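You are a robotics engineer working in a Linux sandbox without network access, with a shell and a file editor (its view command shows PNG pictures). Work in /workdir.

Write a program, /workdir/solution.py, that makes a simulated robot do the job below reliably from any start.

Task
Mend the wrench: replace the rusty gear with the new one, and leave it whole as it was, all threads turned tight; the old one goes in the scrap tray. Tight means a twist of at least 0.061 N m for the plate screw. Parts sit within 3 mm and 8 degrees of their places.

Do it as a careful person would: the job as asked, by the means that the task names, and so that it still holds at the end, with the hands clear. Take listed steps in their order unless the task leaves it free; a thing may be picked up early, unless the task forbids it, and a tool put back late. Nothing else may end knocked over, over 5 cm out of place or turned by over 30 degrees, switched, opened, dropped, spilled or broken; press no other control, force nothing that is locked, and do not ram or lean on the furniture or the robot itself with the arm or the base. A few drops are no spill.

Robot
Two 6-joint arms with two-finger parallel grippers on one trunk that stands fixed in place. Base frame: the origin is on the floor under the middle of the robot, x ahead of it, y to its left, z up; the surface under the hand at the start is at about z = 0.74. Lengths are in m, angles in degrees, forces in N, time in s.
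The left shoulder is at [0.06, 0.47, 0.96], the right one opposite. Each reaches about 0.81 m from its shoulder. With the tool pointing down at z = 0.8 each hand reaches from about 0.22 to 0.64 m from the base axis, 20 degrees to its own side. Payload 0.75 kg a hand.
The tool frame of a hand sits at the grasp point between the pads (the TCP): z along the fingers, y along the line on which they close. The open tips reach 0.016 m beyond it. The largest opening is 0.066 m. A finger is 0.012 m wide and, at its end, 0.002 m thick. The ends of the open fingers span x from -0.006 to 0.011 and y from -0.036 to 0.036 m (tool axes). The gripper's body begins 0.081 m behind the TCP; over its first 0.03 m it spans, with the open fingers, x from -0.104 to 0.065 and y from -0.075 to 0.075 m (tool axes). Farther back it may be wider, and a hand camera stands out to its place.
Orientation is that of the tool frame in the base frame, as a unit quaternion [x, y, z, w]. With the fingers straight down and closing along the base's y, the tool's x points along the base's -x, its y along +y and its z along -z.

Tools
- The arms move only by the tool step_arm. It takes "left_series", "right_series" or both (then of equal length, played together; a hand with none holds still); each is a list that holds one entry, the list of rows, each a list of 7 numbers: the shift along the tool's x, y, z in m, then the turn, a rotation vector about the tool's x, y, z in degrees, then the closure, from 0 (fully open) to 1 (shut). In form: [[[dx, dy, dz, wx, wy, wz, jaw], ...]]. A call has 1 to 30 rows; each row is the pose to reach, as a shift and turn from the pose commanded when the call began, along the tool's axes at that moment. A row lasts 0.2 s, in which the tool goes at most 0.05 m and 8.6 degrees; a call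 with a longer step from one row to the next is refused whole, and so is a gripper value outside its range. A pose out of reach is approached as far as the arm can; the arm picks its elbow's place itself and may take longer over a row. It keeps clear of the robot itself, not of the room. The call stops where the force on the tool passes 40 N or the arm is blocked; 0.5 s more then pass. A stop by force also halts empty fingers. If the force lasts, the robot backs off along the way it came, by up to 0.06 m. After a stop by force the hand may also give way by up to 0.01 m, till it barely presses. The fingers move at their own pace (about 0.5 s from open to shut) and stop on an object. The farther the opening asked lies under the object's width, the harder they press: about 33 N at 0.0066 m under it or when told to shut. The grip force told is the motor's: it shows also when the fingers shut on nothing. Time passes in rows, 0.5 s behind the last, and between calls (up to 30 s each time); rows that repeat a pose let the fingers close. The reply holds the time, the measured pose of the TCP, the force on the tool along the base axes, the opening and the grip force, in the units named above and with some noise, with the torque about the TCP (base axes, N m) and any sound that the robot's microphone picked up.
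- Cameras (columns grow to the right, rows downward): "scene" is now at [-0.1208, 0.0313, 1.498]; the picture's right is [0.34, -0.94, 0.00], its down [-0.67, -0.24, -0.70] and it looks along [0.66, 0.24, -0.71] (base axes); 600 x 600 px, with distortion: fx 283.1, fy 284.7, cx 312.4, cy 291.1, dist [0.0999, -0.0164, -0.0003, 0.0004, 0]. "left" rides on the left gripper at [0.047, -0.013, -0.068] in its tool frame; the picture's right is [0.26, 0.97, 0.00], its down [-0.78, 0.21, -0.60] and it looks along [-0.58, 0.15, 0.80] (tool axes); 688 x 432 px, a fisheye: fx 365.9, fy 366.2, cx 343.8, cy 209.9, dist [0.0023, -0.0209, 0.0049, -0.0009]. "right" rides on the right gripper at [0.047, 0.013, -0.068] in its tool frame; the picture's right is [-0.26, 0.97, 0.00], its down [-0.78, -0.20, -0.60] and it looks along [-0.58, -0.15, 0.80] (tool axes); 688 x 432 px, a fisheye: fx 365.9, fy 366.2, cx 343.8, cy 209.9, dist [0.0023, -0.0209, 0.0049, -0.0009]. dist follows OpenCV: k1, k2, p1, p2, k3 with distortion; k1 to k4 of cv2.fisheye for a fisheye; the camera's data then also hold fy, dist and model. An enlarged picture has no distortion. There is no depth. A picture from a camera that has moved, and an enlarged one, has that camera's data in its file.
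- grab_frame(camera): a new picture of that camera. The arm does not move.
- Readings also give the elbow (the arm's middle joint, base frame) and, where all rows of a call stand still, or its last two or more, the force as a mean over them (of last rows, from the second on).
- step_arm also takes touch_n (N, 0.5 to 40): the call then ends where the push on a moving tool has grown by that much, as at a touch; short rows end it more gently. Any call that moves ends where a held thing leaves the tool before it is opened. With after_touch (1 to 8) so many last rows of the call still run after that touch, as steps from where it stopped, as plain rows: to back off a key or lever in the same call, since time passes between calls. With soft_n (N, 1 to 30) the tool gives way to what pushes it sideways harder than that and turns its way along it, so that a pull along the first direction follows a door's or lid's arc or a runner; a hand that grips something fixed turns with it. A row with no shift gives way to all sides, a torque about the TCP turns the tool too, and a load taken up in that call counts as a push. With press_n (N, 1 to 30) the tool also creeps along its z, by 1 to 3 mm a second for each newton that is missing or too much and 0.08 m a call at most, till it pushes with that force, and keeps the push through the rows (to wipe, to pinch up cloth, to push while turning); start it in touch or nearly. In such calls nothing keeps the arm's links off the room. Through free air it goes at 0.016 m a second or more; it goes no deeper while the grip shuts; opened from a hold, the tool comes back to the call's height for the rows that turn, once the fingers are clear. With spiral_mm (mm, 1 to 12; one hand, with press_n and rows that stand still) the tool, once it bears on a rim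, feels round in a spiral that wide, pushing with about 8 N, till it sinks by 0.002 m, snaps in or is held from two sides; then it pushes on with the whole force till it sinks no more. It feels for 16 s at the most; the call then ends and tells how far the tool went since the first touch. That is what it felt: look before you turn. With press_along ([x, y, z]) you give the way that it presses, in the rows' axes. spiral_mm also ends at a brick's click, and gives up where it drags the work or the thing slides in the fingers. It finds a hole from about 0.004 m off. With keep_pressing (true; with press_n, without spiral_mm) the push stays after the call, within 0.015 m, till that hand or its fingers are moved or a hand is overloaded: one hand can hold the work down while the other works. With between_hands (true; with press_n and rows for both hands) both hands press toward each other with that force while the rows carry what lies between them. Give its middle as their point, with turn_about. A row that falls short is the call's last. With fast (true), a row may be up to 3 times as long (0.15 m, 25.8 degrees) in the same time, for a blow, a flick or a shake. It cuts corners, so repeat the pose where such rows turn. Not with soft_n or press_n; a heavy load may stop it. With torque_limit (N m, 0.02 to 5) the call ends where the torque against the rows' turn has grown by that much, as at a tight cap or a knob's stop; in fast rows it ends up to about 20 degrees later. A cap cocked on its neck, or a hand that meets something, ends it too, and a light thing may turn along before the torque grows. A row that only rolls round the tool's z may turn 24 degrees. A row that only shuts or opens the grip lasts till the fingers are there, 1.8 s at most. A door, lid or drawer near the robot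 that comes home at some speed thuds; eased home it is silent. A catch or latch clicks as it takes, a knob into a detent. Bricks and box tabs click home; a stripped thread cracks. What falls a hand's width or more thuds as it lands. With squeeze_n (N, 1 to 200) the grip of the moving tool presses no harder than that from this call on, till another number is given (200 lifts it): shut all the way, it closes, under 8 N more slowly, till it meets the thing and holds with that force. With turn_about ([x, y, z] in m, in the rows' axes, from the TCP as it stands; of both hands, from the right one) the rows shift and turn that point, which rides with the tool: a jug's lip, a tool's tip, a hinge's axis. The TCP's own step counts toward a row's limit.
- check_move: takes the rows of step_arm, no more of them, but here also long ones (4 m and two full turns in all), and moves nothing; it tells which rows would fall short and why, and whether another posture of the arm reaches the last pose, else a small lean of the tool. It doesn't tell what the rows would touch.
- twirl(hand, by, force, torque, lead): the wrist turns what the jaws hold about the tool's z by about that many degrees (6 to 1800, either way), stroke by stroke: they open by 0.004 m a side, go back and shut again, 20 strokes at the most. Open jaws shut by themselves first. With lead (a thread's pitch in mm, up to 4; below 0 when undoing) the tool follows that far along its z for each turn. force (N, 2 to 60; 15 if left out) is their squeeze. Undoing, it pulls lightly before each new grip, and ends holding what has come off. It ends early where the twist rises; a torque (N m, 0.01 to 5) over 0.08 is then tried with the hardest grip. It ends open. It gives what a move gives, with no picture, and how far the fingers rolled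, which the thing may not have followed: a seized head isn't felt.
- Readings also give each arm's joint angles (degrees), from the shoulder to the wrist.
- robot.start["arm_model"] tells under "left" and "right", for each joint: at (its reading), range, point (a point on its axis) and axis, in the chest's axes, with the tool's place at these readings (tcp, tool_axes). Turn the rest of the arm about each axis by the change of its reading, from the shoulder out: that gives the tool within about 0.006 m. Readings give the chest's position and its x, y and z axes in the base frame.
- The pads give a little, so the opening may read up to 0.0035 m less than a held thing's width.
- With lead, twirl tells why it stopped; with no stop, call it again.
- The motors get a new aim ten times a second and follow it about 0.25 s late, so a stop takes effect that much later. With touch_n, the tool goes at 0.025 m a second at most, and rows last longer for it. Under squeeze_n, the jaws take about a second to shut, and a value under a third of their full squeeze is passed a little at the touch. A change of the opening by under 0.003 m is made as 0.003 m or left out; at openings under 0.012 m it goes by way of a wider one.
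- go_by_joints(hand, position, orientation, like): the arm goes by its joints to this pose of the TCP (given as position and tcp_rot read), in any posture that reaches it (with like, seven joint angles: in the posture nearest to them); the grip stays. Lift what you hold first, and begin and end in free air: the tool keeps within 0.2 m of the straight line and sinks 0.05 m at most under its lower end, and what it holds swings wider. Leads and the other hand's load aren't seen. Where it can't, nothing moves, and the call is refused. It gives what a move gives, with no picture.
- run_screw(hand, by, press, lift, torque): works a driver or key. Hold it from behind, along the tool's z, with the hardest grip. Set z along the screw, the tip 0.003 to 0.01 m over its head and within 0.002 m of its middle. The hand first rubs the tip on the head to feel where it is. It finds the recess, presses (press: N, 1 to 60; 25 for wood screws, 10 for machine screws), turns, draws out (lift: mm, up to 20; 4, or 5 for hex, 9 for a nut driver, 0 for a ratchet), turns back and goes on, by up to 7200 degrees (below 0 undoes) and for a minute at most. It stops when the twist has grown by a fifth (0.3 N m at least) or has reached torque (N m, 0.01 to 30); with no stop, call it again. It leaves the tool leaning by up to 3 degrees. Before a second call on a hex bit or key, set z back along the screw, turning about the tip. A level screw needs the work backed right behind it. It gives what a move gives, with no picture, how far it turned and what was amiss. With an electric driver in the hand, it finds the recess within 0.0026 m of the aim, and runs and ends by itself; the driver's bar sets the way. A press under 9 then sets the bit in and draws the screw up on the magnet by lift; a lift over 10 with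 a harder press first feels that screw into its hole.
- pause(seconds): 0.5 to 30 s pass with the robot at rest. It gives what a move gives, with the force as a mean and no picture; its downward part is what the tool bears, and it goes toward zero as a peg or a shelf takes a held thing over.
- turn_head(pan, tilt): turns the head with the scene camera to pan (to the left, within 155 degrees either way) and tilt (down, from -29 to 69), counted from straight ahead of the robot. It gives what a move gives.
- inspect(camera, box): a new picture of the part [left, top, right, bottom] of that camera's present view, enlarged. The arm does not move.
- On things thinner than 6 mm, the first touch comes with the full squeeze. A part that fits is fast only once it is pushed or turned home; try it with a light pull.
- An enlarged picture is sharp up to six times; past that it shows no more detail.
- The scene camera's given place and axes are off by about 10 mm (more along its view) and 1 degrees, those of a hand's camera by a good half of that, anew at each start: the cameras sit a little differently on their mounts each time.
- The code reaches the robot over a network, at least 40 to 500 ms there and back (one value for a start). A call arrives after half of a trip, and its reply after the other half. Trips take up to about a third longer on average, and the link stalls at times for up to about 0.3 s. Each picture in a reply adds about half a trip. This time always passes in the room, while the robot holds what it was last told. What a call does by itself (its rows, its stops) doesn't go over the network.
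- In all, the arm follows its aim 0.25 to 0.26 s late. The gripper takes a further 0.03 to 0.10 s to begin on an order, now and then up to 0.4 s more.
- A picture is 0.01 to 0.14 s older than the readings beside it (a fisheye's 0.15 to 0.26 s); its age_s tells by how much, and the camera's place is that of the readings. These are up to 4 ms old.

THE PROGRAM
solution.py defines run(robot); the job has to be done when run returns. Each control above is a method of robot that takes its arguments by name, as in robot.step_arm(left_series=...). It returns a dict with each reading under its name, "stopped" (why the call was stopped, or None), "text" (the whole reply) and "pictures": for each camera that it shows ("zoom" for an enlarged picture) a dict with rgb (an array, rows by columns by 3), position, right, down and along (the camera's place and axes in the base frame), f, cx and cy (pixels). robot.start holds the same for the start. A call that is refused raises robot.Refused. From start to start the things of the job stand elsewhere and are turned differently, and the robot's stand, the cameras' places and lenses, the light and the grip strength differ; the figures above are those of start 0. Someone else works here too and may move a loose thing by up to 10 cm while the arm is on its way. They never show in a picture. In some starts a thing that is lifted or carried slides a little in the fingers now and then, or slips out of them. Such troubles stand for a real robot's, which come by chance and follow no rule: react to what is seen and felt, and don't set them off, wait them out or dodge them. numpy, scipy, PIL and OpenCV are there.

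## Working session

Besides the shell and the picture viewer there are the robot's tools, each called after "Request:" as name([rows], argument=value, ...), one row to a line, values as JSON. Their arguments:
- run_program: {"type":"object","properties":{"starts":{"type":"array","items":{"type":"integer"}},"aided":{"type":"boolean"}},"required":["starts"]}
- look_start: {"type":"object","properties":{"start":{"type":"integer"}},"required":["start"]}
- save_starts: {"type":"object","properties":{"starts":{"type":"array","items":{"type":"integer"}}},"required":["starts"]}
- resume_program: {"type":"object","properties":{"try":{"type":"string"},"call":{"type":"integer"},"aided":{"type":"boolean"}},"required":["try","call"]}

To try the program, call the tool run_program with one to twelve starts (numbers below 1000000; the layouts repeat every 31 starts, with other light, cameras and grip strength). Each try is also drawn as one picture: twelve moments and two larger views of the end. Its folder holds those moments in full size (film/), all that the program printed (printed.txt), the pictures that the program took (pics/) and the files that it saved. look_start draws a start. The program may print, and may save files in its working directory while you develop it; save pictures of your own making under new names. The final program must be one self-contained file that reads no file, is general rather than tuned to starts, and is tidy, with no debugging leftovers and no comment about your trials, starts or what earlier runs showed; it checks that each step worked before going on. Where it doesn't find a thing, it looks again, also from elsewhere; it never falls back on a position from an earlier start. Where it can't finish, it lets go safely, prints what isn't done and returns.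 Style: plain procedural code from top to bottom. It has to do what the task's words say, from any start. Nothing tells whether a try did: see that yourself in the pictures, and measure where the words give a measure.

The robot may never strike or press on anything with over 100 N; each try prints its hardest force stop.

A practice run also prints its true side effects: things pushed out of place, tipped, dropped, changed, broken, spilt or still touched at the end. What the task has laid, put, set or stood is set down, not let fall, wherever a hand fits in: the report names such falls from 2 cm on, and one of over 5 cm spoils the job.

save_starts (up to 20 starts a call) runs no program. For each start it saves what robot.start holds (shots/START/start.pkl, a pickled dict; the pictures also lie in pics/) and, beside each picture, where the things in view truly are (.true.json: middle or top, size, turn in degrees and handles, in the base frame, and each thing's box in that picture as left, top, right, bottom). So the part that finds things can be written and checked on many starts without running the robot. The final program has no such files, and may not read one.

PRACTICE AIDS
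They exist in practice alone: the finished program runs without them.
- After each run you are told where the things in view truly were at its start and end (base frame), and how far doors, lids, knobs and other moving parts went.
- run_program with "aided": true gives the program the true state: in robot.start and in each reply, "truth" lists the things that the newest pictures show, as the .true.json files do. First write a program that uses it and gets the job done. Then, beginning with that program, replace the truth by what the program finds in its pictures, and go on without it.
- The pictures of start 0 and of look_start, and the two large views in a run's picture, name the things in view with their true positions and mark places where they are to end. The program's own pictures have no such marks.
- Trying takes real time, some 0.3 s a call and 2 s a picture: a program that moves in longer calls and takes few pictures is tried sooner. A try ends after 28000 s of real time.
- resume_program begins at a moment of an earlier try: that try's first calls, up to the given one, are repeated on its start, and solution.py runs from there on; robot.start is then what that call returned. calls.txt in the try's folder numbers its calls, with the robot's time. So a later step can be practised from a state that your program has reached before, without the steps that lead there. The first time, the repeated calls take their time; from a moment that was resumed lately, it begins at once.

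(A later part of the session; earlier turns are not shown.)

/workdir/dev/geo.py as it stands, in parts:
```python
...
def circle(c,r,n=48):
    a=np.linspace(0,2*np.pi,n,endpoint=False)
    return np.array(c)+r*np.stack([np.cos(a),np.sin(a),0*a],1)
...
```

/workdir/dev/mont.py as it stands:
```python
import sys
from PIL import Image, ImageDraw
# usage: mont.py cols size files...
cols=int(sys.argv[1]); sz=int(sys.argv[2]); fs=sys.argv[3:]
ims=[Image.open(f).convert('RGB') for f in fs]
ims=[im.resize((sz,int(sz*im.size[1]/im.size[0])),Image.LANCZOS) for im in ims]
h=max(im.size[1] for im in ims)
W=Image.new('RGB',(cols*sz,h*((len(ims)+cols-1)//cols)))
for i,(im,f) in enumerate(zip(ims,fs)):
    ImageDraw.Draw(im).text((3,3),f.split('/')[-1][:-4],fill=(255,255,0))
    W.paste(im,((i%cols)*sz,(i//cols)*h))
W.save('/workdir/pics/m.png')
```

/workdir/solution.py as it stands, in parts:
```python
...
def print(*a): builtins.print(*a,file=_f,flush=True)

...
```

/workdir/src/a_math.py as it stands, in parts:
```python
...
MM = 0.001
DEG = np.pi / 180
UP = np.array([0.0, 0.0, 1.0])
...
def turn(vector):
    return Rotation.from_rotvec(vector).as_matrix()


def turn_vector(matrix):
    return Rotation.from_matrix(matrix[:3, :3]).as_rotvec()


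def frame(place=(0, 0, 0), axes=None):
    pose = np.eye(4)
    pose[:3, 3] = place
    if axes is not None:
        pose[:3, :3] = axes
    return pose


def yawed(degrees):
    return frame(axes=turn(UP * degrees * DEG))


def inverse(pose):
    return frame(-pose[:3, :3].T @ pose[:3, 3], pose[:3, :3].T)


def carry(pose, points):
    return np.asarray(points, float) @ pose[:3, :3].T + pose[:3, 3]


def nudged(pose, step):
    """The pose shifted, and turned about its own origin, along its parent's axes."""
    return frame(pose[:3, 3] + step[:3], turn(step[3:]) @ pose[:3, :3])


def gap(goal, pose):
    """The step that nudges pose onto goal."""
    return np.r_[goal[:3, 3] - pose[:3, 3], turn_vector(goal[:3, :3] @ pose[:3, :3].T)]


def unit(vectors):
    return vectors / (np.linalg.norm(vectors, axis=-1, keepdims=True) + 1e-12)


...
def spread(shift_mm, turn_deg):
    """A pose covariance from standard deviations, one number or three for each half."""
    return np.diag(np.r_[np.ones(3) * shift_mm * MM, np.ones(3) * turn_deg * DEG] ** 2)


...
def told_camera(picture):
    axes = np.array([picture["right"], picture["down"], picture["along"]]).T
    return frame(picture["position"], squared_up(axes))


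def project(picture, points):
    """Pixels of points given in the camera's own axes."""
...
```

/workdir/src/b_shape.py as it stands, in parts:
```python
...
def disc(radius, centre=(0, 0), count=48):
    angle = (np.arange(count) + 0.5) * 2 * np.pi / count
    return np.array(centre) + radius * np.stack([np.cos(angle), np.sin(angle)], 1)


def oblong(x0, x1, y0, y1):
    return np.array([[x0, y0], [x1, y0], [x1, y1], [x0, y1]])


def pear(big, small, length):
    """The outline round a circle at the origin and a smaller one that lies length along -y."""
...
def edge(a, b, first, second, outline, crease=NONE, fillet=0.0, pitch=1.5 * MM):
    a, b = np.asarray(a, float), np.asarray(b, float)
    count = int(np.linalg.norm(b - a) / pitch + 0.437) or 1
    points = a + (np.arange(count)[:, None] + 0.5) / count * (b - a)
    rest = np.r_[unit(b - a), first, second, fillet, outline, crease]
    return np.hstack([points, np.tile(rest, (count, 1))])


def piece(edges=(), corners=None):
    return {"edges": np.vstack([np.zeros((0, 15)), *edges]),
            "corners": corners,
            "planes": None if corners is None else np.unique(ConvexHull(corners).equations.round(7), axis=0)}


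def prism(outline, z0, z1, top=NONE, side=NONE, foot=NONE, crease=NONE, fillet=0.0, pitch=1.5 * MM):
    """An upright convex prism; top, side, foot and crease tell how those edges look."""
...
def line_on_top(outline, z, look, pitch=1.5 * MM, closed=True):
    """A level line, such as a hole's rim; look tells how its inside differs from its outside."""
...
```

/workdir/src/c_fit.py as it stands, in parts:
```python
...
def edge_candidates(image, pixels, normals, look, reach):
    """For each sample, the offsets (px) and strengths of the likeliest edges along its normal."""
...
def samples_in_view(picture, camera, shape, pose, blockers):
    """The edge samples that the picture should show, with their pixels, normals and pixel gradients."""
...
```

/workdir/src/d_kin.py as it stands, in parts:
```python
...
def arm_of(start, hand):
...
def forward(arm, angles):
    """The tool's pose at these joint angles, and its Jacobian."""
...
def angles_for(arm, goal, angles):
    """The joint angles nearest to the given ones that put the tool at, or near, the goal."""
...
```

```bash
cd /workdir && cat > src/e_things.py <<'EOF'


# ---------------------------------------------------------------- the things of the job
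# The board's frame has its origin on the mat under the gear's axis; the wrench's handle lies along -y.

MAT_EDGE = oblong(-123, 193, -428.5, 288) * MM
STEM = np.array([0, -29.25, 0]) * MM
SCREWS = np.array([[-12, -50, 0], [12, -50, 0]]) * MM
BODY_TOP, PLATE_TOP = 28 * MM, 32 * MM


def block(x0, x1, y0, y1, height):
    return prism(oblong(x0, x1, y0, y1) * MM, 0, height * MM, WOOD, WOOD, WOOD, fillet=0.9 * MM)


def finger(side):
    tip = np.array([[-1.46, -0.06, 16], [8.57, -0.06, 16], [8.57, 1.64, 16], [-1.46, 1.64, 16]])
    root = tip + 40 * np.array([[-0.354, 0.099, -1], [0.115, 0.099, -1], [0.197, 0.446, -1], [-0.354, 0.446, -1]])
    heel = np.array([[-32, 0, -62], [22, 0, -62], [22, 45, -62], [-32, 45, -62], [18, 26, -30]])
    tip, root, heel = (c * [MM, side * MM, MM] for c in (tip, root, heel))
    normal = unit(np.cross(np.roll(tip, -1, 0) - tip, root - tip))
    normal *= np.sign(np.sum(normal * (tip - tip.mean(0)), 1))[:, None]
    edges = [edge(tip[i], tip[(i + 1) % 4], UP, normal[i], DARK, pitch=0.5 * MM) for i in range(4)]
    edges += [edge(tip[i], root[i], normal[i - 1], normal[i], DARK, pitch=MM) for i in range(4)]
    return [piece(edges, np.vstack([tip, root])), piece([], np.vstack([root, heel]))]


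FINGERS = {side: finger(side) for side in (-1, 1)}
BOARD = [line_on_top(MAT_EDGE, 0, MAT, pitch=8 * MM),
         block(32.65, 43.6, -8, 16, 11), block(-43.6, -32.65, -8, 16, 11), block(-10, 10, 32.7, 42.7, 11),
         block(14.8, 25.5, -247.4, -223.4, 11), block(-25.5, -14.8, -247.4, -223.4, 11),
         block(-10, 10, -282, -272, 11), block(83, 107, -270, -205, 9),
         block(-110, -50, 107, 113, 8), block(-110, -50, 167, 173, 8)]
BODY = [prism(pear(32, 23, 45.1) * MM, 0, BODY_TOP, top=ANY, crease=ANY),
        prism(oblong(-14, 14, -270, -66) * MM, 0, BODY_TOP)]
PLATE = [prism(pear(30, 21, 45.1) * MM, 0, 4 * MM, top=ANY), prism(disc(17 * MM), 4 * MM, 11.8 * MM, top=ANY)]
LEVER = [prism(disc(7 * MM), 0.3 * MM, 13 * MM, RED, RED, fillet=0.5 * MM, pitch=MM),
         prism(np.array([[-2.4, -24.9], [2.4, -24.9], [3.95, -5], [-3.95, -5]]) * MM, 0.3 * MM, 13 * MM, RED, RED,
               fillet=0.5 * MM, pitch=MM)]
SCREW = [prism(disc(4.25 * MM, count=24), 0, 5 * MM)]


def gear(look):
    return [prism(oblong(-9.5, 9.5, -9.5, 9.5) * MM, 34 * MM, 54.8 * MM, look, look, fillet=1.5 * MM),
            prism(disc(13.6 * MM), 22 * MM, 34.2 * MM, look, fillet=MM)]
EOF
cat > src/f_arm.py <<'EOF'


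# ---------------------------------------------------------------- the robot and its errors
# cell.errors holds the left arm's joint offsets and sag, its camera's mount and the board's pose.

cell = SimpleNamespace()
OFFSET, SAG, MOUNT, PLACE = (slice(i, i + 6) for i in (0, 6, 12, 18))
ERROR_SIZES = np.r_[np.array([2, 2, 2, 2.5, 2, 2.5, 0.01, 1, 1, 1, 1, 0.01]) * DEG,
                    np.full(3, 6 * MM), np.full(3, 0.7 * DEG), np.full(3, 15 * MM), np.array([0.1, 0.1, 1.5]) * DEG]
LAG_RISING = np.array([0.37, 0.2, 0.85, 0.5, -0.1, 0.45]) * DEG
LAG_FALLING = np.array([-0.37, -1.6, -0.35, 0.0, -0.85, -0.45]) * DEG
DOWN = frame(axes=np.diag([-1.0, 1.0, -1.0]))


class Unfinished(Exception):
    """A step that did not work."""


def order(control, **arguments):
    cell.reading = getattr(cell.robot, control)(**arguments)
    return cell.reading


def read_pose(hand="left"):
    return frame(cell.reading[hand + "_position"], Rotation.from_quat(cell.reading[hand + "_tcp_rot"]).as_matrix())


def read_angles(hand="left"):
    return angles_for(cell.arms[hand], read_pose(hand), np.array(cell.reading[hand + "_joint angles"])[JOINTS] * DEG)


def opening():
    return cell.reading["left_width"]


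def board_pose():
    return nudged(cell.board, cell.errors[PLACE])


def mount_pose():
    return nudged(cell.mount, cell.errors[MOUNT])


def weight_levers(angles):
    pose, jacobian = forward(cell.arms["left"], angles)
    return jacobian[2] + np.cross(jacobian[3:].T, pose[:3, :3] @ [-0.01, 0, -0.12])[:, 2]


def true_angles(angles):
    return angles + cell.errors[OFFSET] + cell.errors[SAG] * weight_levers(angles)


def tool_pose(angles=None):
    """Where the left tool truly is, in the board's frame."""
    angles = read_angles() if angles is None else angles
    return inverse(board_pose()) @ forward(cell.arms["left"], true_angles(angles))[0]


def angles_at(goal, near):
    """The joint readings that put the left tool at this pose in the board's frame."""
    angles = angles_for(cell.arms["left"], board_pose() @ goal, near)
    return 2 * angles - true_angles(angles)


def moved_over(lever):
    """Turns a step of a rigid body at one point into its step at the point that lies lever from there."""
    matrix = np.eye(6)
    matrix[:3, 3:] = np.cross(lever, np.eye(3))
    return matrix


def camera_model(angles):
    """The hand camera's pose in the board's frame (in the tool's, without angles) and its slopes by the errors."""
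    slopes = np.zeros((6, len(ERROR_SIZES)))
    if angles is None:
        slopes[:, MOUNT] = np.eye(6)
        return mount_pose(), slopes
    tool, jacobian = forward(cell.arms["left"], true_angles(angles))
    camera, board = tool @ mount_pose(), board_pose()
    slopes[:, OFFSET] = moved_over(camera[:3, 3] - tool[:3, 3]) @ jacobian
    slopes[:, SAG] = slopes[:, OFFSET] * weight_levers(angles)
    slopes[:, MOUNT] = np.kron(np.eye(2), tool[:3, :3])
    slopes[:, PLACE] = -moved_over(camera[:3, 3] - board[:3, 3])
    return inverse(board) @ camera, np.kron(np.eye(2), board[:3, :3].T) @ slopes


def calibrate(angles, camera):
    """Add a sighting of the hand camera's pose, and fit the errors to all sightings so far."""
    weight = np.linalg.inv(camera["doubt"] + (spread(0.05, 0.02) if angles is None else spread(0.15, 0.05)))
    cell.sightings.append((angles, camera["pose"], weight))
    for round_ in range(4):
        normal = np.diag(ERROR_SIZES ** -2.0)
        pull = -normal @ cell.errors
        for angles, pose, weight in cell.sightings:
            expected, slopes = camera_model(angles)
            miss = gap(pose, expected)
            trust = 1 / (1 + miss @ weight @ miss / 25) if round_ else 1
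            normal += trust * slopes.T @ weight @ slopes
            pull += trust * slopes.T @ weight @ miss
        cell.error_doubt = np.linalg.inv(normal)
        cell.errors = cell.errors + cell.error_doubt @ pull


# ---------------------------------------------------------------- moving

def send(hand, poses, width=None, hold=0, **options):
    """Command these poses of the base frame, one for each row; returns why the arm stopped, or None."""
    if width is not None:
        cell.jaw[hand] = float(np.clip(1 - width / 0.066, 0, 1))
    path, last = [], cell.command[hand]
    for pose in list(poses) + [poses[-1]] * hold:
        step = gap(pose, last)
        count = int(max(np.linalg.norm(step[:3]) / 0.045, np.linalg.norm(step[3:]) / (8.3 * DEG))) + 1
        path += [nudged(last, step * (i + 1) / count) for i in range(count)]
        last = pose
    for first in range(0, len(path), 30):
        rows = [inverse(cell.command[hand]) @ pose for pose in path[first:first + 30]]
        rows = [[*map(float, np.r_[row[:3, 3], turn_vector(row) / DEG]), cell.jaw[hand]] for row in rows]
        if order("step_arm", **{hand + "_series": [rows]}, **options)["stopped"]:
            cell.command[hand] = read_pose(hand)
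            break
        cell.command[hand] = path[first:first + 30][-1]
    return cell.reading["stopped"]


def set_jaws(width, hold=0, **options):
    return send("left", [cell.command["left"]], width, hold, **options)


def glide(goal, pace=0.03, width=None, hold=0, **options):
    """Move the left tool straight to a pose in the board's frame, allowing for the joints' friction."""
    angles = read_angles()
    lag = angles_for(cell.arms["left"], cell.command["left"], angles) - angles
    start = tool_pose(angles)
    step = gap(goal, start)
    count = int(max(np.linalg.norm(step[:3]) / pace, np.linalg.norm(step[3:]) / (7 * DEG))) + 1
    poses = []
    for i in range(count):
        before, angles = angles, angles_at(nudged(start, step * (i + 1) / count), angles)
        share = np.clip(np.abs(angles - before) / (0.3 * DEG), 0, 1)
        lag += share * np.where(angles > before, np.maximum(LAG_RISING - lag, 0), np.minimum(LAG_FALLING - lag, 0))
        poses.append(forward(cell.arms["left"], angles + lag)[0])
    return send("left", poses, width, hold, **options)


def shift(step, hold=0, **options):
    """Nudge the left tool's command by a step along the board's axes."""
    step = np.kron(np.eye(2), board_pose()[:3, :3]) @ step
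    return send("left", [nudged(cell.command["left"], step)], None, hold, **options)


def trim(goal, within=0.4 * MM, height=1.0 * MM, tries=12):
    """Correct the command till the tool rests at the goal."""
    for _ in range(tries):
        miss = gap(goal, tool_pose())
        if np.hypot(*miss[:2]) < within and abs(miss[2]) < height and np.abs(miss[3:]).max() < 0.8 * DEG:
            return True
        shift(0.8 * miss)
    return False


def upright(place, yaw):
    return frame(place) @ yawed(yaw) @ DOWN
EOF
cat > src/g_eye.py <<'EOF'


# ---------------------------------------------------------------- looking

def enlarged(name, picture, camera, point, radius):
    """An enlarged picture of what lies within the radius round a point."""
    seen = carry(inverse(camera), point)
    size = np.array(picture["rgb"].shape[1::-1])
    half = np.clip(picture["f"] * radius / np.linalg.norm(seen), size[0] / 12, size[1] / 2 - 1)
    middle = np.clip(project(picture, seen), half, size - half)
    return cell.robot.inspect(camera=name, box=[int(v) for v in (*(middle - half), *(middle + half))])["pictures"]["zoom"]


def from_above(picture, camera, points):
    """The colours that the picture shows at a grid of points."""
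    pixels = project(picture, carry(inverse(camera), points)).astype(np.float32)
    return cv2.remap(cv2.GaussianBlur(picture["rgb"], (0, 0), 0.8), pixels, None, cv2.INTER_LINEAR).astype(float) + 3


def grid(x0, x1, y0, y1, z, pitch):
    return np.stack(np.broadcast_arrays(np.arange(x0, x1, pitch)[:, None], np.arange(y0, y1, pitch), z), -1)


def is_mat(colours):
    red, green, blue = np.moveaxis(colours, -1, 0)
    return (blue > 1.3 * red) & (green > 1.1 * red) & (blue > 40)


def is_red(colours):
    red, green, blue = np.moveaxis(colours, -1, 0)
    return (red > 2.2 * green) & (green < 1.35 * blue) & (red > 60)


def blobs(mask, least=1):
    """The mask's connected parts, largest first."""
    count, labels, stats, _ = cv2.connectedComponentsWithStats(mask.astype(np.uint8))
    return [labels == i for i in sorted(range(1, count), key=lambda i: -stats[i, 4]) if stats[i, 4] >= least]


def finger_things():
    return {f"finger {side}": {"shape": shape, "pose": frame([0, side * opening() / 2, 0]), "doubt": spread(0, 0)}
            for side, shape in FINGERS.items()}


def known_things(doubts):
    return {name: {"shape": cell.shapes[name], "pose": pose, "doubt": doubts.get(name, spread(0, 0))}
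            for name, pose in cell.poses.items()}


def share_matched(result, names):
    return sum(result[n]["matched"] for n in names) / max(sum(result[n]["shown"] for n in names), 1)


def find_board():
    """Find the board in the scene camera; returns its rough pose in the base frame, or None."""
    picture = cell.robot.grab_frame(camera="scene")["pictures"]["scene"]
    camera = told_camera(picture)
    points = grid(0.1, 0.9, -0.7, 0.7, 0.75, 3 * MM)
    for mat in blobs(is_mat(from_above(picture, camera, points)), 8000)[:2]:
        middle, sides, angle = cv2.minAreaRect(points[mat][:, :2].astype(np.float32))
        yaw = (angle + 90 * (sides[0] > sides[1]) + 90) % 180 - 90
        close = enlarged("scene", picture, camera, [*middle, 0.75], 0.4)
        for half_turn in (0, 180):
            board = frame([*middle, 0.75]) @ yawed(yaw + half_turn) @ frame([*-MAT_EDGE.mean(0), 0])
            result = fit([close], inverse(board) @ camera, spread(12, 0.8), known_things({}))
            if share_matched(result, ["board"]) > 0.6:
                return camera @ inverse(result["camera"]["pose"])
    return None


def look_at_fingers():
    picture = cell.robot.grab_frame(camera="left")["pictures"]["left"]
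    camera, slopes = camera_model(None)
    things = finger_things()
    result = fit([picture], camera, slopes @ cell.error_doubt @ slopes.T + spread(1, 0.3), things)
    note("fingers", [picture], result, things)
    if share_matched(result, things) > 0.6:
        calibrate(None, result["camera"])
        return True
    return False


def look(point=None, radius=0.05, **doubts):
    """Fit the known things to the hand camera's view, enlarged round a point; doubts frees their poses."""
    pictures = [cell.robot.grab_frame(camera="left")["pictures"]["left"]]
    angles = angles_for(cell.arms["left"], told_camera(pictures[0]) @ inverse(cell.mount), read_angles())
    camera, slopes = camera_model(angles)
    if point is not None:
        pictures.append(enlarged("left", pictures[0], camera, point, radius))
    things = known_things(doubts)
    things.update({name: {**thing, "shape": [piece([], p["corners"]) for p in thing["shape"]]}
                   for name, thing in finger_things().items()})
    to_camera = inverse(mount_pose())
    axes = np.kron(np.eye(2), to_camera[:3, :3])
    for name in ["finger -1", "finger 1", *cell.held]:
        thing = things[name]
        thing.update(pose=to_camera @ thing["pose"], doubt=axes @ thing["doubt"] @ axes.T, rides=True)
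    result = fit(pictures, camera, slopes @ cell.error_doubt @ slopes.T + spread(0.6, 0.2), things)
    note("look", pictures, result, things, camera)
    if result["board"]["matched"] > 100 and share_matched(result, ["board"]) > 0.6:
        calibrate(angles, result["camera"])
    for name in cell.held:
        result[name]["pose"] = inverse(to_camera) @ result[name]["pose"]
    return result
EOF
sed -i '1i from types import SimpleNamespace\n' src/a_math.py
cat > src/h_job.py <<'EOF'


# ---------------------------------------------------------------- the job

def wake(robot):
    cell.robot, cell.reading = robot, robot.start
    cell.arms = {hand: arm_of(robot.start, hand) for hand in ("left", "right")}
    cell.command = {hand: read_pose(hand) for hand in cell.arms}
    cell.jaw = {hand: 0.0 for hand in cell.arms}
    cell.mount = inverse(read_pose()) @ told_camera(robot.start["pictures"]["left"])
    cell.errors, cell.error_doubt, cell.sightings = 0 * ERROR_SIZES, np.diag(ERROR_SIZES ** 2), []
    cell.shapes = {"board": BOARD, "body": BODY, "plate": PLATE, "lever": LEVER, "rusty": gear(RUST)}
    cell.poses = {"board": frame(), "body": frame(), "plate": frame(UP * BODY_TOP),
                  "lever": frame(STEM + UP * PLATE_TOP), "rusty": frame(UP * 6 * MM)}
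    cell.held = []


def survey():
    for hand, side in (("right", -1), ("left", 1)):
        send(hand, [upright([0.27, 0.42 * side, 1.0], 0)])
    order("turn_head", pan=0, tilt=52)
    board = find_board()
    if board is None:
        raise Unfinished("the work board was not found")
    cell.board = frame(board[:3, 3], turn(UP * turn_vector(board)[2]))
    glide(upright([0, 0.02, 0.17], 0), width=0.05, hold=1)
    look_at_fingers()
    look()
    for place, yaw in (([0.01, 0.0, 0.11], 0), ([0, 0.0, 0.11], -80), ([-0.01, 0.02, 0.14], -160), ([0, 0.06, 0.15], -80), ([0, -0.02, 0.10], 90)):
        glide(upright(place, yaw), width=0.066, hold=1)
        look([0, -0.015, 0.02], 0.07)
EOF
cat > dev/devkit.py <<'EOF'


# ================================================================ development only
import pickle, builtins, time, os
np.set_printoptions(precision=2, suppress=True, linewidth=220)
_f = open('log.txt', 'w')
U6 = np.repeat([MM, DEG], 3)
DEV = SimpleNamespace(calls=0, n=0, verbose=True, truth=None, keep=True)
def log(*a): builtins.print('[%d]' % DEV.calls, *a, file=_f, flush=True)
def p6(T, ref=None): return (gap(T, frame() if ref is None else ref) / U6).round(2)
def t6(T): return p6(T @ DOWN)
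def _dots(im, uv, col, r=.8):
    for u in uv:
        if np.all(np.abs(u) < 5000): cv2.circle(im, (int(u[0]*16), int(u[1]*16)), int(r*16), col, -1, cv2.LINE_AA, 4)
def overlay(pic, cam, things, res):
    im = (255*(pic['rgb']/255.)**.7).astype(np.uint8)
    poses = {n: cam @ res[n]['pose'] if t.get('rides') else res[n]['pose'] for n, t in things.items()}
    bl = [(t['shape'], poses[n]) for n, t in things.items()]
    for n, t in things.items():
        s = samples_in_view(pic, cam, t['shape'], poses[n], bl)
        if len(s['points']):
            o, st = edge_candidates(pic['rgb'].astype(np.float32), s['pixels'], s['normals'], s['look'], 5)
            ok = (st*np.exp(-.5*o**2)).max(1) > .2
            _dots(im, s['pixels'][ok], (0, 255, 0)); _dots(im, s['pixels'][~ok], (255, 0, 255))
    return im
def note(tag, pictures, result, things, prior=None):
    cam = result['camera']['pose']
    log(tag, 'cam', p6(cam, prior) if prior is not None else p6(cam), {n: '%d/%d' % (r['matched'], r['shown']) for n, r in result.items() if r['shown']})
    for n, t in things.items():
        if t['doubt'].any():
            P = mount_pose() @ result[n]['pose'] if t.get('rides') else result[n]['pose']
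            log('    ', n, 'in hand' if t.get('rides') else 'at', p6(DOWN @ P if t.get('rides') else P), 'sd', np.sqrt(np.diag(result[n]['doubt'])) / U6, 'surprise %.1f' % result[n]['surprise'])
    if DEV.keep:
        for i, p in enumerate(pictures):
            cv2.imwrite('ov_%04d_%d.jpg' % (DEV.calls, i), overlay(p, cam, things, result)[..., ::-1], [1, 90])
        pickle.dump(dict(pictures=[{k: v for k, v in p.items() if k != 'rgb'} for p in pictures], result=result, mount=mount_pose(), width=opening(),
                     things={n: {k: v for k, v in t.items() if k != 'shape'} for n, t in things.items()}, prior=prior), open('fit_%04d.pkl' % DEV.calls, 'wb'))
class Spy:
    def __init__(self, robot): self.r = robot; self.start = robot.start; self.Refused = robot.Refused
    def __getattr__(self, name):
        def f(**kw):
            r = getattr(self.r, name)(**kw); DEV.calls += 1
            for k, p in (r.get('pictures') or {}).items(): p['file'] = '%03d_%s.png' % (DEV.calls, k)
            if r.get('truth'): DEV.truth = r['truth']
            extra = [l for l in r['text'].split('\n') if l and not l.startswith(('t:', 'left_', 'right_', 'chest', 'head pan', 'left joints allow', 'right joints allow'))]
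            if 'left_position' in r and (r['stopped'] or extra): log(name, 'STOP' if r['stopped'] else '', r['stopped'], extra)
            return r
        return f
def state(tag=''):
    r = cell.reading; q = read_angles()
    log(tag, 't', r['t'], 'tool', t6(tool_pose()), 'lag', (angles_for(cell.arms['left'], cell.command['left'], q) - q) / DEG, 'F', r.get('left_mean force', r['left_contact_force']), 'T', r['left_wrist_torque'], 'w', r['left_width'], r['left_finger_force'])
def checkpoint(name):
    d = {k: v for k, v in vars(cell).items() if k not in ('robot', 'reading', 'shapes')}
    d['reading'] = {k: v for k, v in cell.reading.items() if k != 'pictures'}
    pickle.dump((DEV.calls, d), open('cp_%s.pkl' % name, 'wb')); log('CHECKPOINT', name)
def restore(robot, blob):
    import base64, zlib
    DEV.calls, d = pickle.loads(zlib.decompress(base64.b64decode(blob))); vars(cell).update(d); cell.robot = robot
def truth(names=None, cam='scene'):
    r = cell.robot.grab_frame(camera=cam); T = r.get('truth')
    if isinstance(T, dict): T = T.get('things', T)
    for t in T or []:
        if 'centre' in t and (names is None or any(n in t['name'] for n in names)): log('   truth', t['name'], t['centre'], t['yaw'], t['tilt'], t['foot_top_z'])
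def snap(point=None, radius=.03):
    p = cell.robot.grab_frame(camera='left')['pictures']['left']
    if point is not None: enlarged('left', p, camera_model(read_angles())[0], point, radius)
EOF
cat > dev/mk.py <<'EOF'
import sys,glob,base64,zlib
# usage: mk.py experiment.py [checkpoint.pkl]
src=''.join(open(f).read() for f in sorted(glob.glob('/workdir/src/*.py')))
src+=open('/workdir/dev/devkit.py').read()
if len(sys.argv)>2:
    import pickle; b=open(sys.argv[2],'rb').read(); print('resume at call',pickle.loads(b)[0])
    src+='BLOB = %r\n'%base64.b64encode(zlib.compress(b)).decode()
src+=open(sys.argv[1]).read()
open('/workdir/solution.py','w').write(src); compile(src,'s','exec')
EOF
cat > dev/x1.py <<'EOF'
def run(robot):
    wake(Spy(robot))
    t=time.time()
    survey()
    log('errors', cell.errors[:12]/DEG, cell.errors[12:18]/U6, p6(board_pose()), time.time()-t)
    for w in (.04,.02):
        glide(upright([0.08, -0.06, 0.08], 90), width=w, hold=2); look_at_fingers()
    log('errors', cell.errors[:12]/DEG, cell.errors[12:18]/U6, p6(board_pose()))
    g=upright(STEM+[0,0,.08],90)
    glide(g,width=.04); state('glide'); log(trim(g)); state('trim')
    look([0,-.025,.035],.05, lever=spread(1,3), plate=spread(1,1), rusty=spread(1,2))
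    checkpoint('cal')
EOF
python3 dev/mk.py dev/x1.py && cd /tmp && python3 -c "
import sys; sys.path.insert(0,'/workdir')
import time; t=time.time()
import solution as s, numpy as np; print(time.time()-t)
print(s.moved_over(np.array([1.,0,0]))@[0,0,0,0,0,1])"
```

```text
0.4332857131958008
[0. 1. 0. 0. 0. 1.]
```

Request:
run_program(starts=[3], aided=true)

```text
start 3: the program ran to its end; ended at 59 s after 42 calls; force stops 0; side effects: none; picture: runs/008_start3/film.png
truly, at the start (base frame, m): gear middle [0.324, 0.042, 0.779], turned 132.0 degrees; ratchet cover plate middle [0.415, 0.07, 0.786], turned -90.0 degrees; plate screw middle [0.403, 0.038, 0.78], turned -90.0 degrees; plate screw middle [0.427, 0.038, 0.78], turned -90.0 degrees; red reversing lever middle [0.415, 0.05, 0.791], turned -90.0 degrees; rusty gear middle [0.415, 0.088, 0.785], turned -90.0 degrees; scrap tray top [0.49, 0.303, 0.756], turned -90.0 degrees; wrench body middle [0.415, -0.031, 0.766], turned -90.0 degrees; blue work board middle [0.45, 0.018, 0.767], turned -90.0 degrees; yellow t-handle hex key middle [0.47, -0.277, 0.811], turned -90.0 degrees; scrap tray middle [0.49, 0.303, 0.766], turned -90.0 degrees; wrench leaflet middle [0.747, -0.021, 0.873], turned -84.0 degrees
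truly, at the end (base frame, m): gear middle [0.324, 0.042, 0.779], turned 132.0 degrees; ratchet cover plate middle [0.415, 0.07, 0.786], turned -90.0 degrees; plate screw middle [0.403, 0.038, 0.78], turned -90.0 degrees; plate screw middle [0.427, 0.038, 0.78], turned -90.0 degrees; red reversing lever middle [0.415, 0.05, 0.791], turned -90.0 degrees; rusty gear middle [0.415, 0.088, 0.785], turned -90.0 degrees; scrap tray top [0.49, 0.303, 0.756], turned -90.0 degrees; wrench body middle [0.415, -0.031, 0.766], turned -90.0 degrees; blue work board middle [0.45, 0.018, 0.767], turned -90.0 degrees; scrap tray middle [0.49, 0.303, 0.766], turned -90.0 degrees; yellow t-handle hex key middle [0.47, -0.277, 0.811], turned -90.0 degrees; wrench leaflet middle [0.747, -0.021, 0.873], turned -84.0 degrees
```

```bash
cd /workdir/runs/008_start3 && cat log.txt; ls . pics; tail -5 calls.txt | cut -c1-200; cd /workdir; python3 dev/mont.py 3 600 $(ls runs/008_start3/ov_*.jpg | sed -n '1p;2p;4p;13p;15p;16p')
```

```text
[7] fingers cam [ 48.98 -14.33 -67.19 -30.82 -23.18  72.86] {'finger -1': '89/89', 'finger 1': '85/85'}
[8] look cam [18.96 13.84  9.97 -0.97  0.94  0.2 ] {'board': '162/176', 'body': '8/9', 'plate': '81/89', 'lever': '28/34', 'rusty': '32/34'}
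[11] look cam [-1.4   0.28 -0.17 -0.08 -0.06  0.03] {'board': '282/292', 'body': '108/110', 'plate': '244/257', 'lever': '89/106', 'rusty': '78/87'}
[14] look cam [ 0.05 -0.44 -0.05  0.11 -0.24  0.02] {'board': '293/324', 'body': '178/178', 'plate': '247/254', 'lever': '94/111', 'rusty': '68/83'}
[17] look cam [ 0.72 -0.05 -0.51  0.04  0.18  0.06] {'board': '390/414', 'body': '166/169', 'plate': '225/235', 'lever': '90/107', 'rusty': '71/79'}
[20] look cam [-0.26  0.1  -0.14  0.03 -0.08  0.01] {'board': '335/362', 'body': '149/152', 'plate': '186/199', 'lever': '89/104', 'rusty': '63/91'}
[23] look cam [ 0.02  0.05  0.05 -0.11  0.03  0.05] {'board': '360/376', 'body': '146/148', 'plate': '253/277', 'lever': '103/124', 'rusty': '82/96'}
[23] errors [-0.9   0.9  -1.05  1.21  0.4   0.29  0.    0.92  0.04 -0.16 -0.12 -0.  ] [ 0.13 -2.48  1.42 -0.22  0.85  0.15] [421.05  88.77 753.14   0.01  -0.03   0.46] 35.24426484107971
[25] fingers cam [ 48.82 -14.32 -67.3  -30.83 -23.04  72.95] {'finger -1': '90/90', 'finger 1': '47/88'}
[27] fingers cam [ 48.92 -14.31 -67.44 -30.76 -23.1   72.91] {'finger -1': '67/67', 'finger 1': '62/88'}
[27] errors [-0.88  0.87 -1.08  1.21  0.43  0.31  0.    0.89 -0.05 -0.22 -0.19 -0.  ] [ 0.08 -2.51  1.4  -0.22  0.85  0.14] [420.98  88.7  753.33   0.01  -0.04   0.48]
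[28] glide t 45.1 tool [ -2.13 -27.15  82.97  -0.55   0.18  90.12] lag [ 0.39 -1.63  0.96  0.17 -0.49  0.39] F [10.0, -11.1, -3.0] T [0.09, 0.01, -0.08] w 0.0399 0.0
[40] False
[40] trim t 58.1 tool [  1.23 -30.27  80.17  -0.42  -0.19  90.11] lag [ 0.08 -1.65  0.47  0.74 -0.13 -0.26] F [8.4, -9.2, -2.5] T [0.07, 0.01, -0.08] w 0.0399 0.2
[42] look cam [-0.05 -0.16 -0.32 -0.01  0.02  0.05] {'board': '184/194', 'body': '118/129', 'plate': '151/174', 'lever': '118/145', 'rusty': '88/102'}
[42]      plate at [-0.04  0.07 27.76  0.11  0.1   0.04] sd [0.14 0.28 0.36 0.57 0.46 0.27] surprise 0.3
[42]      lever at [  0.09 -29.37  32.02  -0.81  -0.81   0.03] sd [0.2  0.45 0.57 1.85 0.89 0.42] surprise 0.4
[42]      rusty at [ 0.04 -0.1   5.69  0.03 -0.09  0.19] sd [0.37 0.78 0.59 0.98 0.49 0.77] surprise 0.3
[42] CHECKPOINT cal
.:
calls.txt
cp_cal.pkl
film
film.png
fit_0007.pkl
fit_0008.pkl
fit_0011.pkl
fit_0014.pkl
fit_0017.pkl
fit_0020.pkl
fit_0023.pkl
fit_0025.pkl
fit_0027.pkl
fit_0042.pkl
log.txt
ov_0007_0.jpg
ov_0008_0.jpg
ov_0011_0.jpg
ov_0011_1.jpg
ov_0014_0.jpg
ov_0014_1.jpg
ov_0017_0.jpg
ov_0017_1.jpg
ov_0020_0.jpg
ov_0020_1.jpg
ov_0023_0.jpg
ov_0023_1.jpg
ov_0025_0.jpg
ov_0027_0.jpg
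ov_0042_0.jpg
ov_0042_1.jpg
pics
printed.txt
solution.py

pics:
000_left.json
000_left.png
000_right.json
000_right.png
000_scene.json
000_scene.png
005_scene.json
005_scene.png
006_zoom.json
006_zoom.png
008_left.json
008_left.png
009_left.json
009_left.png
012_left.json
012_left.png
013_zoom.json
013_zoom.png
016_left.json
016_left.png
017_zoom.json
017_zoom.png
020_left.json
020_left.png
021_zoom.json
021_zoom.png
023_left.json
023_left.png
025_zoom.json
025_zoom.png
028_left.json
028_left.png
029_zoom.json
029_zoom.png
031_left.json
031_left.png
034_left.json
034_left.png
050_left.json
050_left.png
051_zoom.json
051_zoom.png
38 55.9 s step_arm
39 57.0 s step_arm
40 58.1 s step_arm
41 58.5 s grab_frame
42 59.0 s inspect
```

View /workdir/pics/m.png

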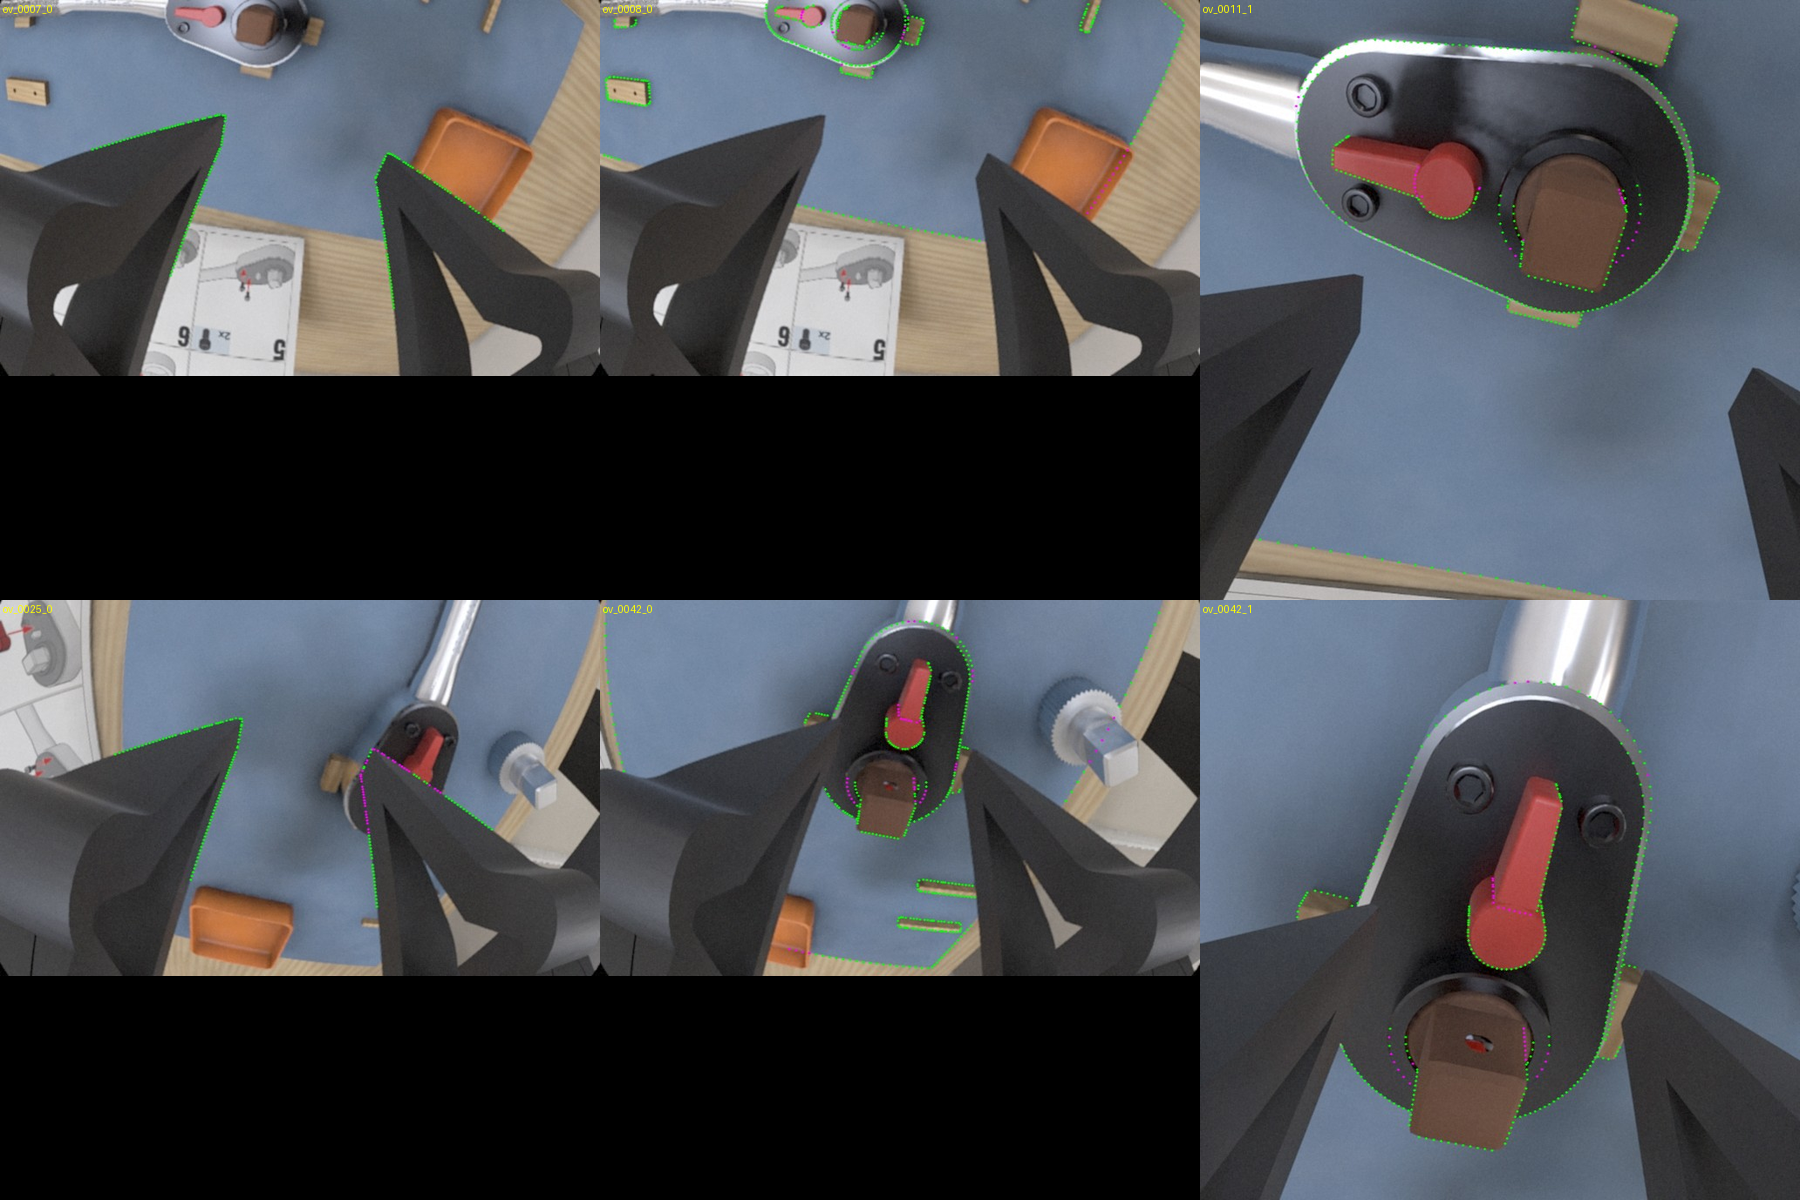

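```bash
cd /workdir && sed -i "s/pictures=\[{k: v for k, v in p.items() if k != 'rgb'} for p in pictures\]/pictures=pictures/; /p\['file'\]/d" dev/devkit.py && cat > dev/x2.py <<'EOF'
def run(robot):
    restore(Spy(robot), BLOB)
    cell.shapes = {"board": BOARD, "body": BODY, "plate": PLATE, "lever": LEVER, "rusty": gear(RUST)}
    at=lambda z: upright(STEM+[0,.002,z*MM],90)
    for z in (66,58,51):
        glide(at(z),pace=.004,width=.026); state('down')
    for i in range(3):
        shift(.7*gap(at(51),tool_pose())); state('trim')
    snap(STEM+[0,0,.04])
    set_jaws(0,hold=2); state('shut')
    snap(STEM+[0,0,.04])
    for i in range(14):
        shift(np.r_[0,0,.005,0,0,0],hold=2); state('up')
        if tool_pose()[2,3]>.075: break
    snap(STEM+[0,0,.04]); truth(['lever','body','plate'],'left')
    checkpoint('pull')
EOF
python3 dev/mk.py dev/x2.py runs/008_start3/cp_cal.pkl
```

```text
resume at call 42
```

Request:
resume_program(try="008_start3", call=42, aided=true)

```text
start 3: the program ran to its end; ended at 84 s after 22 calls; force stops 0; side effects: mend lever is still touched; picture: runs/009_start3/film.png
truly, at the start (base frame, m): gear middle [0.324, 0.042, 0.779], turned 132.0 degrees; ratchet cover plate middle [0.415, 0.07, 0.786], turned -90.0 degrees; plate screw middle [0.403, 0.038, 0.78], turned -90.0 degrees; plate screw middle [0.427, 0.038, 0.78], turned -90.0 degrees; red reversing lever middle [0.415, 0.05, 0.791], turned -90.0 degrees; rusty gear middle [0.415, 0.088, 0.785], turned -90.0 degrees; scrap tray top [0.49, 0.303, 0.756], turned -90.0 degrees; wrench body middle [0.415, -0.031, 0.766], turned -90.0 degrees; blue work board middle [0.45, 0.018, 0.767], turned -90.0 degrees; yellow t-handle hex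 key middle [0.47, -0.277, 0.811], turned -90.0 degrees; scrap tray middle [0.49, 0.303, 0.766], turned -90.0 degrees; wrench leaflet middle [0.747, -0.021, 0.873], turned -84.0 degrees
truly, at the end (base frame, m): ratchet pawl middle [0.414, 0.059, 0.776], turned -90.0 degrees; gear middle [0.324, 0.042, 0.779], turned 132.0 degrees; ratchet cover plate middle [0.414, 0.071, 0.786], turned -90.0 degrees; plate screw middle [0.403, 0.039, 0.78], turned -90.0 degrees; plate screw middle [0.427, 0.039, 0.78], turned -90.0 degrees; red reversing lever middle [0.413, 0.052, 0.822], turned -90.0 degrees; rusty gear middle [0.414, 0.089, 0.785], turned -90.0 degrees; scrap tray top [0.49, 0.303, 0.756], turned -90.0 degrees; wrench body middle [0.415, -0.03, 0.766], turned -90.0 degrees; blue work board middle [0.45, 0.018, 0.767], turned -90.0 degrees; scrap tray middle [0.49, 0.303, 0.766], turned -90.0 degrees; yellow t-handle hex key middle [0.47, -0.277, 0.811], turned -90.0 degrees; wrench leaflet middle [0.747, -0.021, 0.873], turned -84.0 degrees
```

```bash
cd /workdir; R=$(ls -d runs/* | tail -1); cat $R/log.txt; python3 dev/mont.py 3 500 $R/pics/*zoom.png
```

```text
[43] down t 60.8 tool [ -1.21 -29.38  65.22  -0.3    0.3   89.84] lag [-0.29  0.1   0.73  0.48 -0.42 -0.3 ] F [0.9, -1.3, 2.4] T [0.04, 0.07, 0.04] w 0.0261 0.1
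[44] down t 62.1 tool [  0.55 -28.38  56.65  -0.68  -0.09  89.87] lag [-0.41  0.29  0.35  0.28  0.12 -0.07] F [0.3, -0.9, 4.3] T [0.02, 0.14, -0.03] w 0.0261 0.0
[45] down t 63.4 tool [ -0.89 -24.91  47.78   0.97  -0.22  90.03] lag [-0.36 -0.16  0.2   0.51 -0.53 -0.1 ] F [-9.5, 10.8, 1.1] T [-0.12, -0.1, -0.08] w 0.0261 0.1
[46] trim t 64.4 tool [ -0.47 -26.1   48.21   0.72   0.04  90.03] lag [-0.3  -0.5   0.5   0.37 -0.86 -0.01] F [-5.7, 5.8, 1.4] T [0.12, 0.03, -0.03] w 0.0261 0.1
[47] trim t 65.5 tool [  0.34 -26.79  48.     0.33  -0.09  90.03] lag [-0.29 -0.83  0.7   0.46 -0.84 -0.04] F [-3.7, 3.2, -0.5] T [-0.02, 0.08, -0.08] w 0.0261 0.0
[48] trim t 66.5 tool [  1.35 -27.28  48.21  -0.05  -0.09  90.2 ] lag [-0.22 -1.1   0.84  0.53 -0.58 -0.2 ] F [5.6, -5.6, -1.5] T [0.02, 0.1, -0.06] w 0.0261 0.0
[51] shut t 69.2 tool [  0.84 -27.48  48.21   0.08  -0.09  90.2 ] lag [-0.28 -1.15  0.94  0.52 -0.75 -0.24] F [3.22, -4.44, -0.27] T [0.07, -0.04, -0.08] w 0.0126 30.0
[54] up t 71.9 tool [  0.14 -26.89  48.     0.34  -0.09  90.2 ] lag [-0.28 -1.58  0.69  0.5  -0.31 -0.25] F [2.79, -3.76, -1.8] T [-0.13, -0.16, -0.06] w 0.0126 29.8
[55] up t 73.3 tool [ -0.07 -26.89  48.41   0.47  -0.09  90.19] lag [-0.3  -2.02  0.61  0.5   0.11 -0.27] F [1.97, -2.88, -6.57] T [-0.22, -0.28, -0.06] w 0.0126 29.7
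[56] up t 74.8 tool [ -0.78 -26.2   48.71   0.72   0.04  90.19] lag [-0.26 -2.35  0.29  0.36  0.54 -0.18] F [3.03, -4.4, -11.16] T [-0.31, -0.34, -0.03] w 0.0126 29.5
[57] up t 76.2 tool [ -0.99 -26.    48.91   0.97   0.04  90.18] lag [-0.25 -2.85  0.27  0.34  0.83 -0.18] F [2.77, -3.94, -16.26] T [-0.4, -0.37, -0.03] w 0.0126 30.1
[58] step_arm  None ['heard: pop']
[58] up t 77.7 tool [ -0.87 -26.07  66.48   0.85  -0.07  90.14] lag [-0.29 -1.71  0.61  0.46 -0.55 -0.22] F [1.66, -2.97, -4.45] T [0.13, 0.04, 0.08] w 0.0126 30.3
[59] up t 79.1 tool [ -1.28 -25.57  69.4    0.97   0.06  90.13] lag [-0.24 -1.79  0.34  0.33 -0.3  -0.13] F [2.9, -3.88, -4.25] T [-0.04, -0.12, 0.08] w 0.0126 29.8
[60] up t 80.6 tool [ -2.1  -24.48  73.51   1.23   0.06  90.12] lag [-0.22 -1.7  -0.01  0.32 -0.26 -0.11] F [-0.24, -1.11, -4.78] T [-0.06, -0.13, 0.06] w 0.0126 30.5
[61] up t 82.1 tool [ -1.63 -25.15  78.94   1.1    0.07  90.11] lag [-0.23 -1.75  0.15  0.32 -0.27 -0.12] F [0.69, -1.63, -5.23] T [-0.08, -0.14, 0.03] w 0.0126 30.1
[64]    truth ratchet cover plate [0.414, 0.071, 0.786] -90.0 0 [0.78, 0.792]
[64]    truth plate screw [0.403, 0.039, 0.78] -90.0 0 [0.772, 0.789]
[64]    truth plate screw [0.427, 0.039, 0.78] -90.0 0 [0.772, 0.789]
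[64]    truth red reversing lever [0.413, 0.052, 0.822] -90.0 1 [0.815, 0.828]
[64]    truth wrench body [0.415, -0.03, 0.766] -90.0 0 [0.752, 0.78]
[64] CHECKPOINT pull
```

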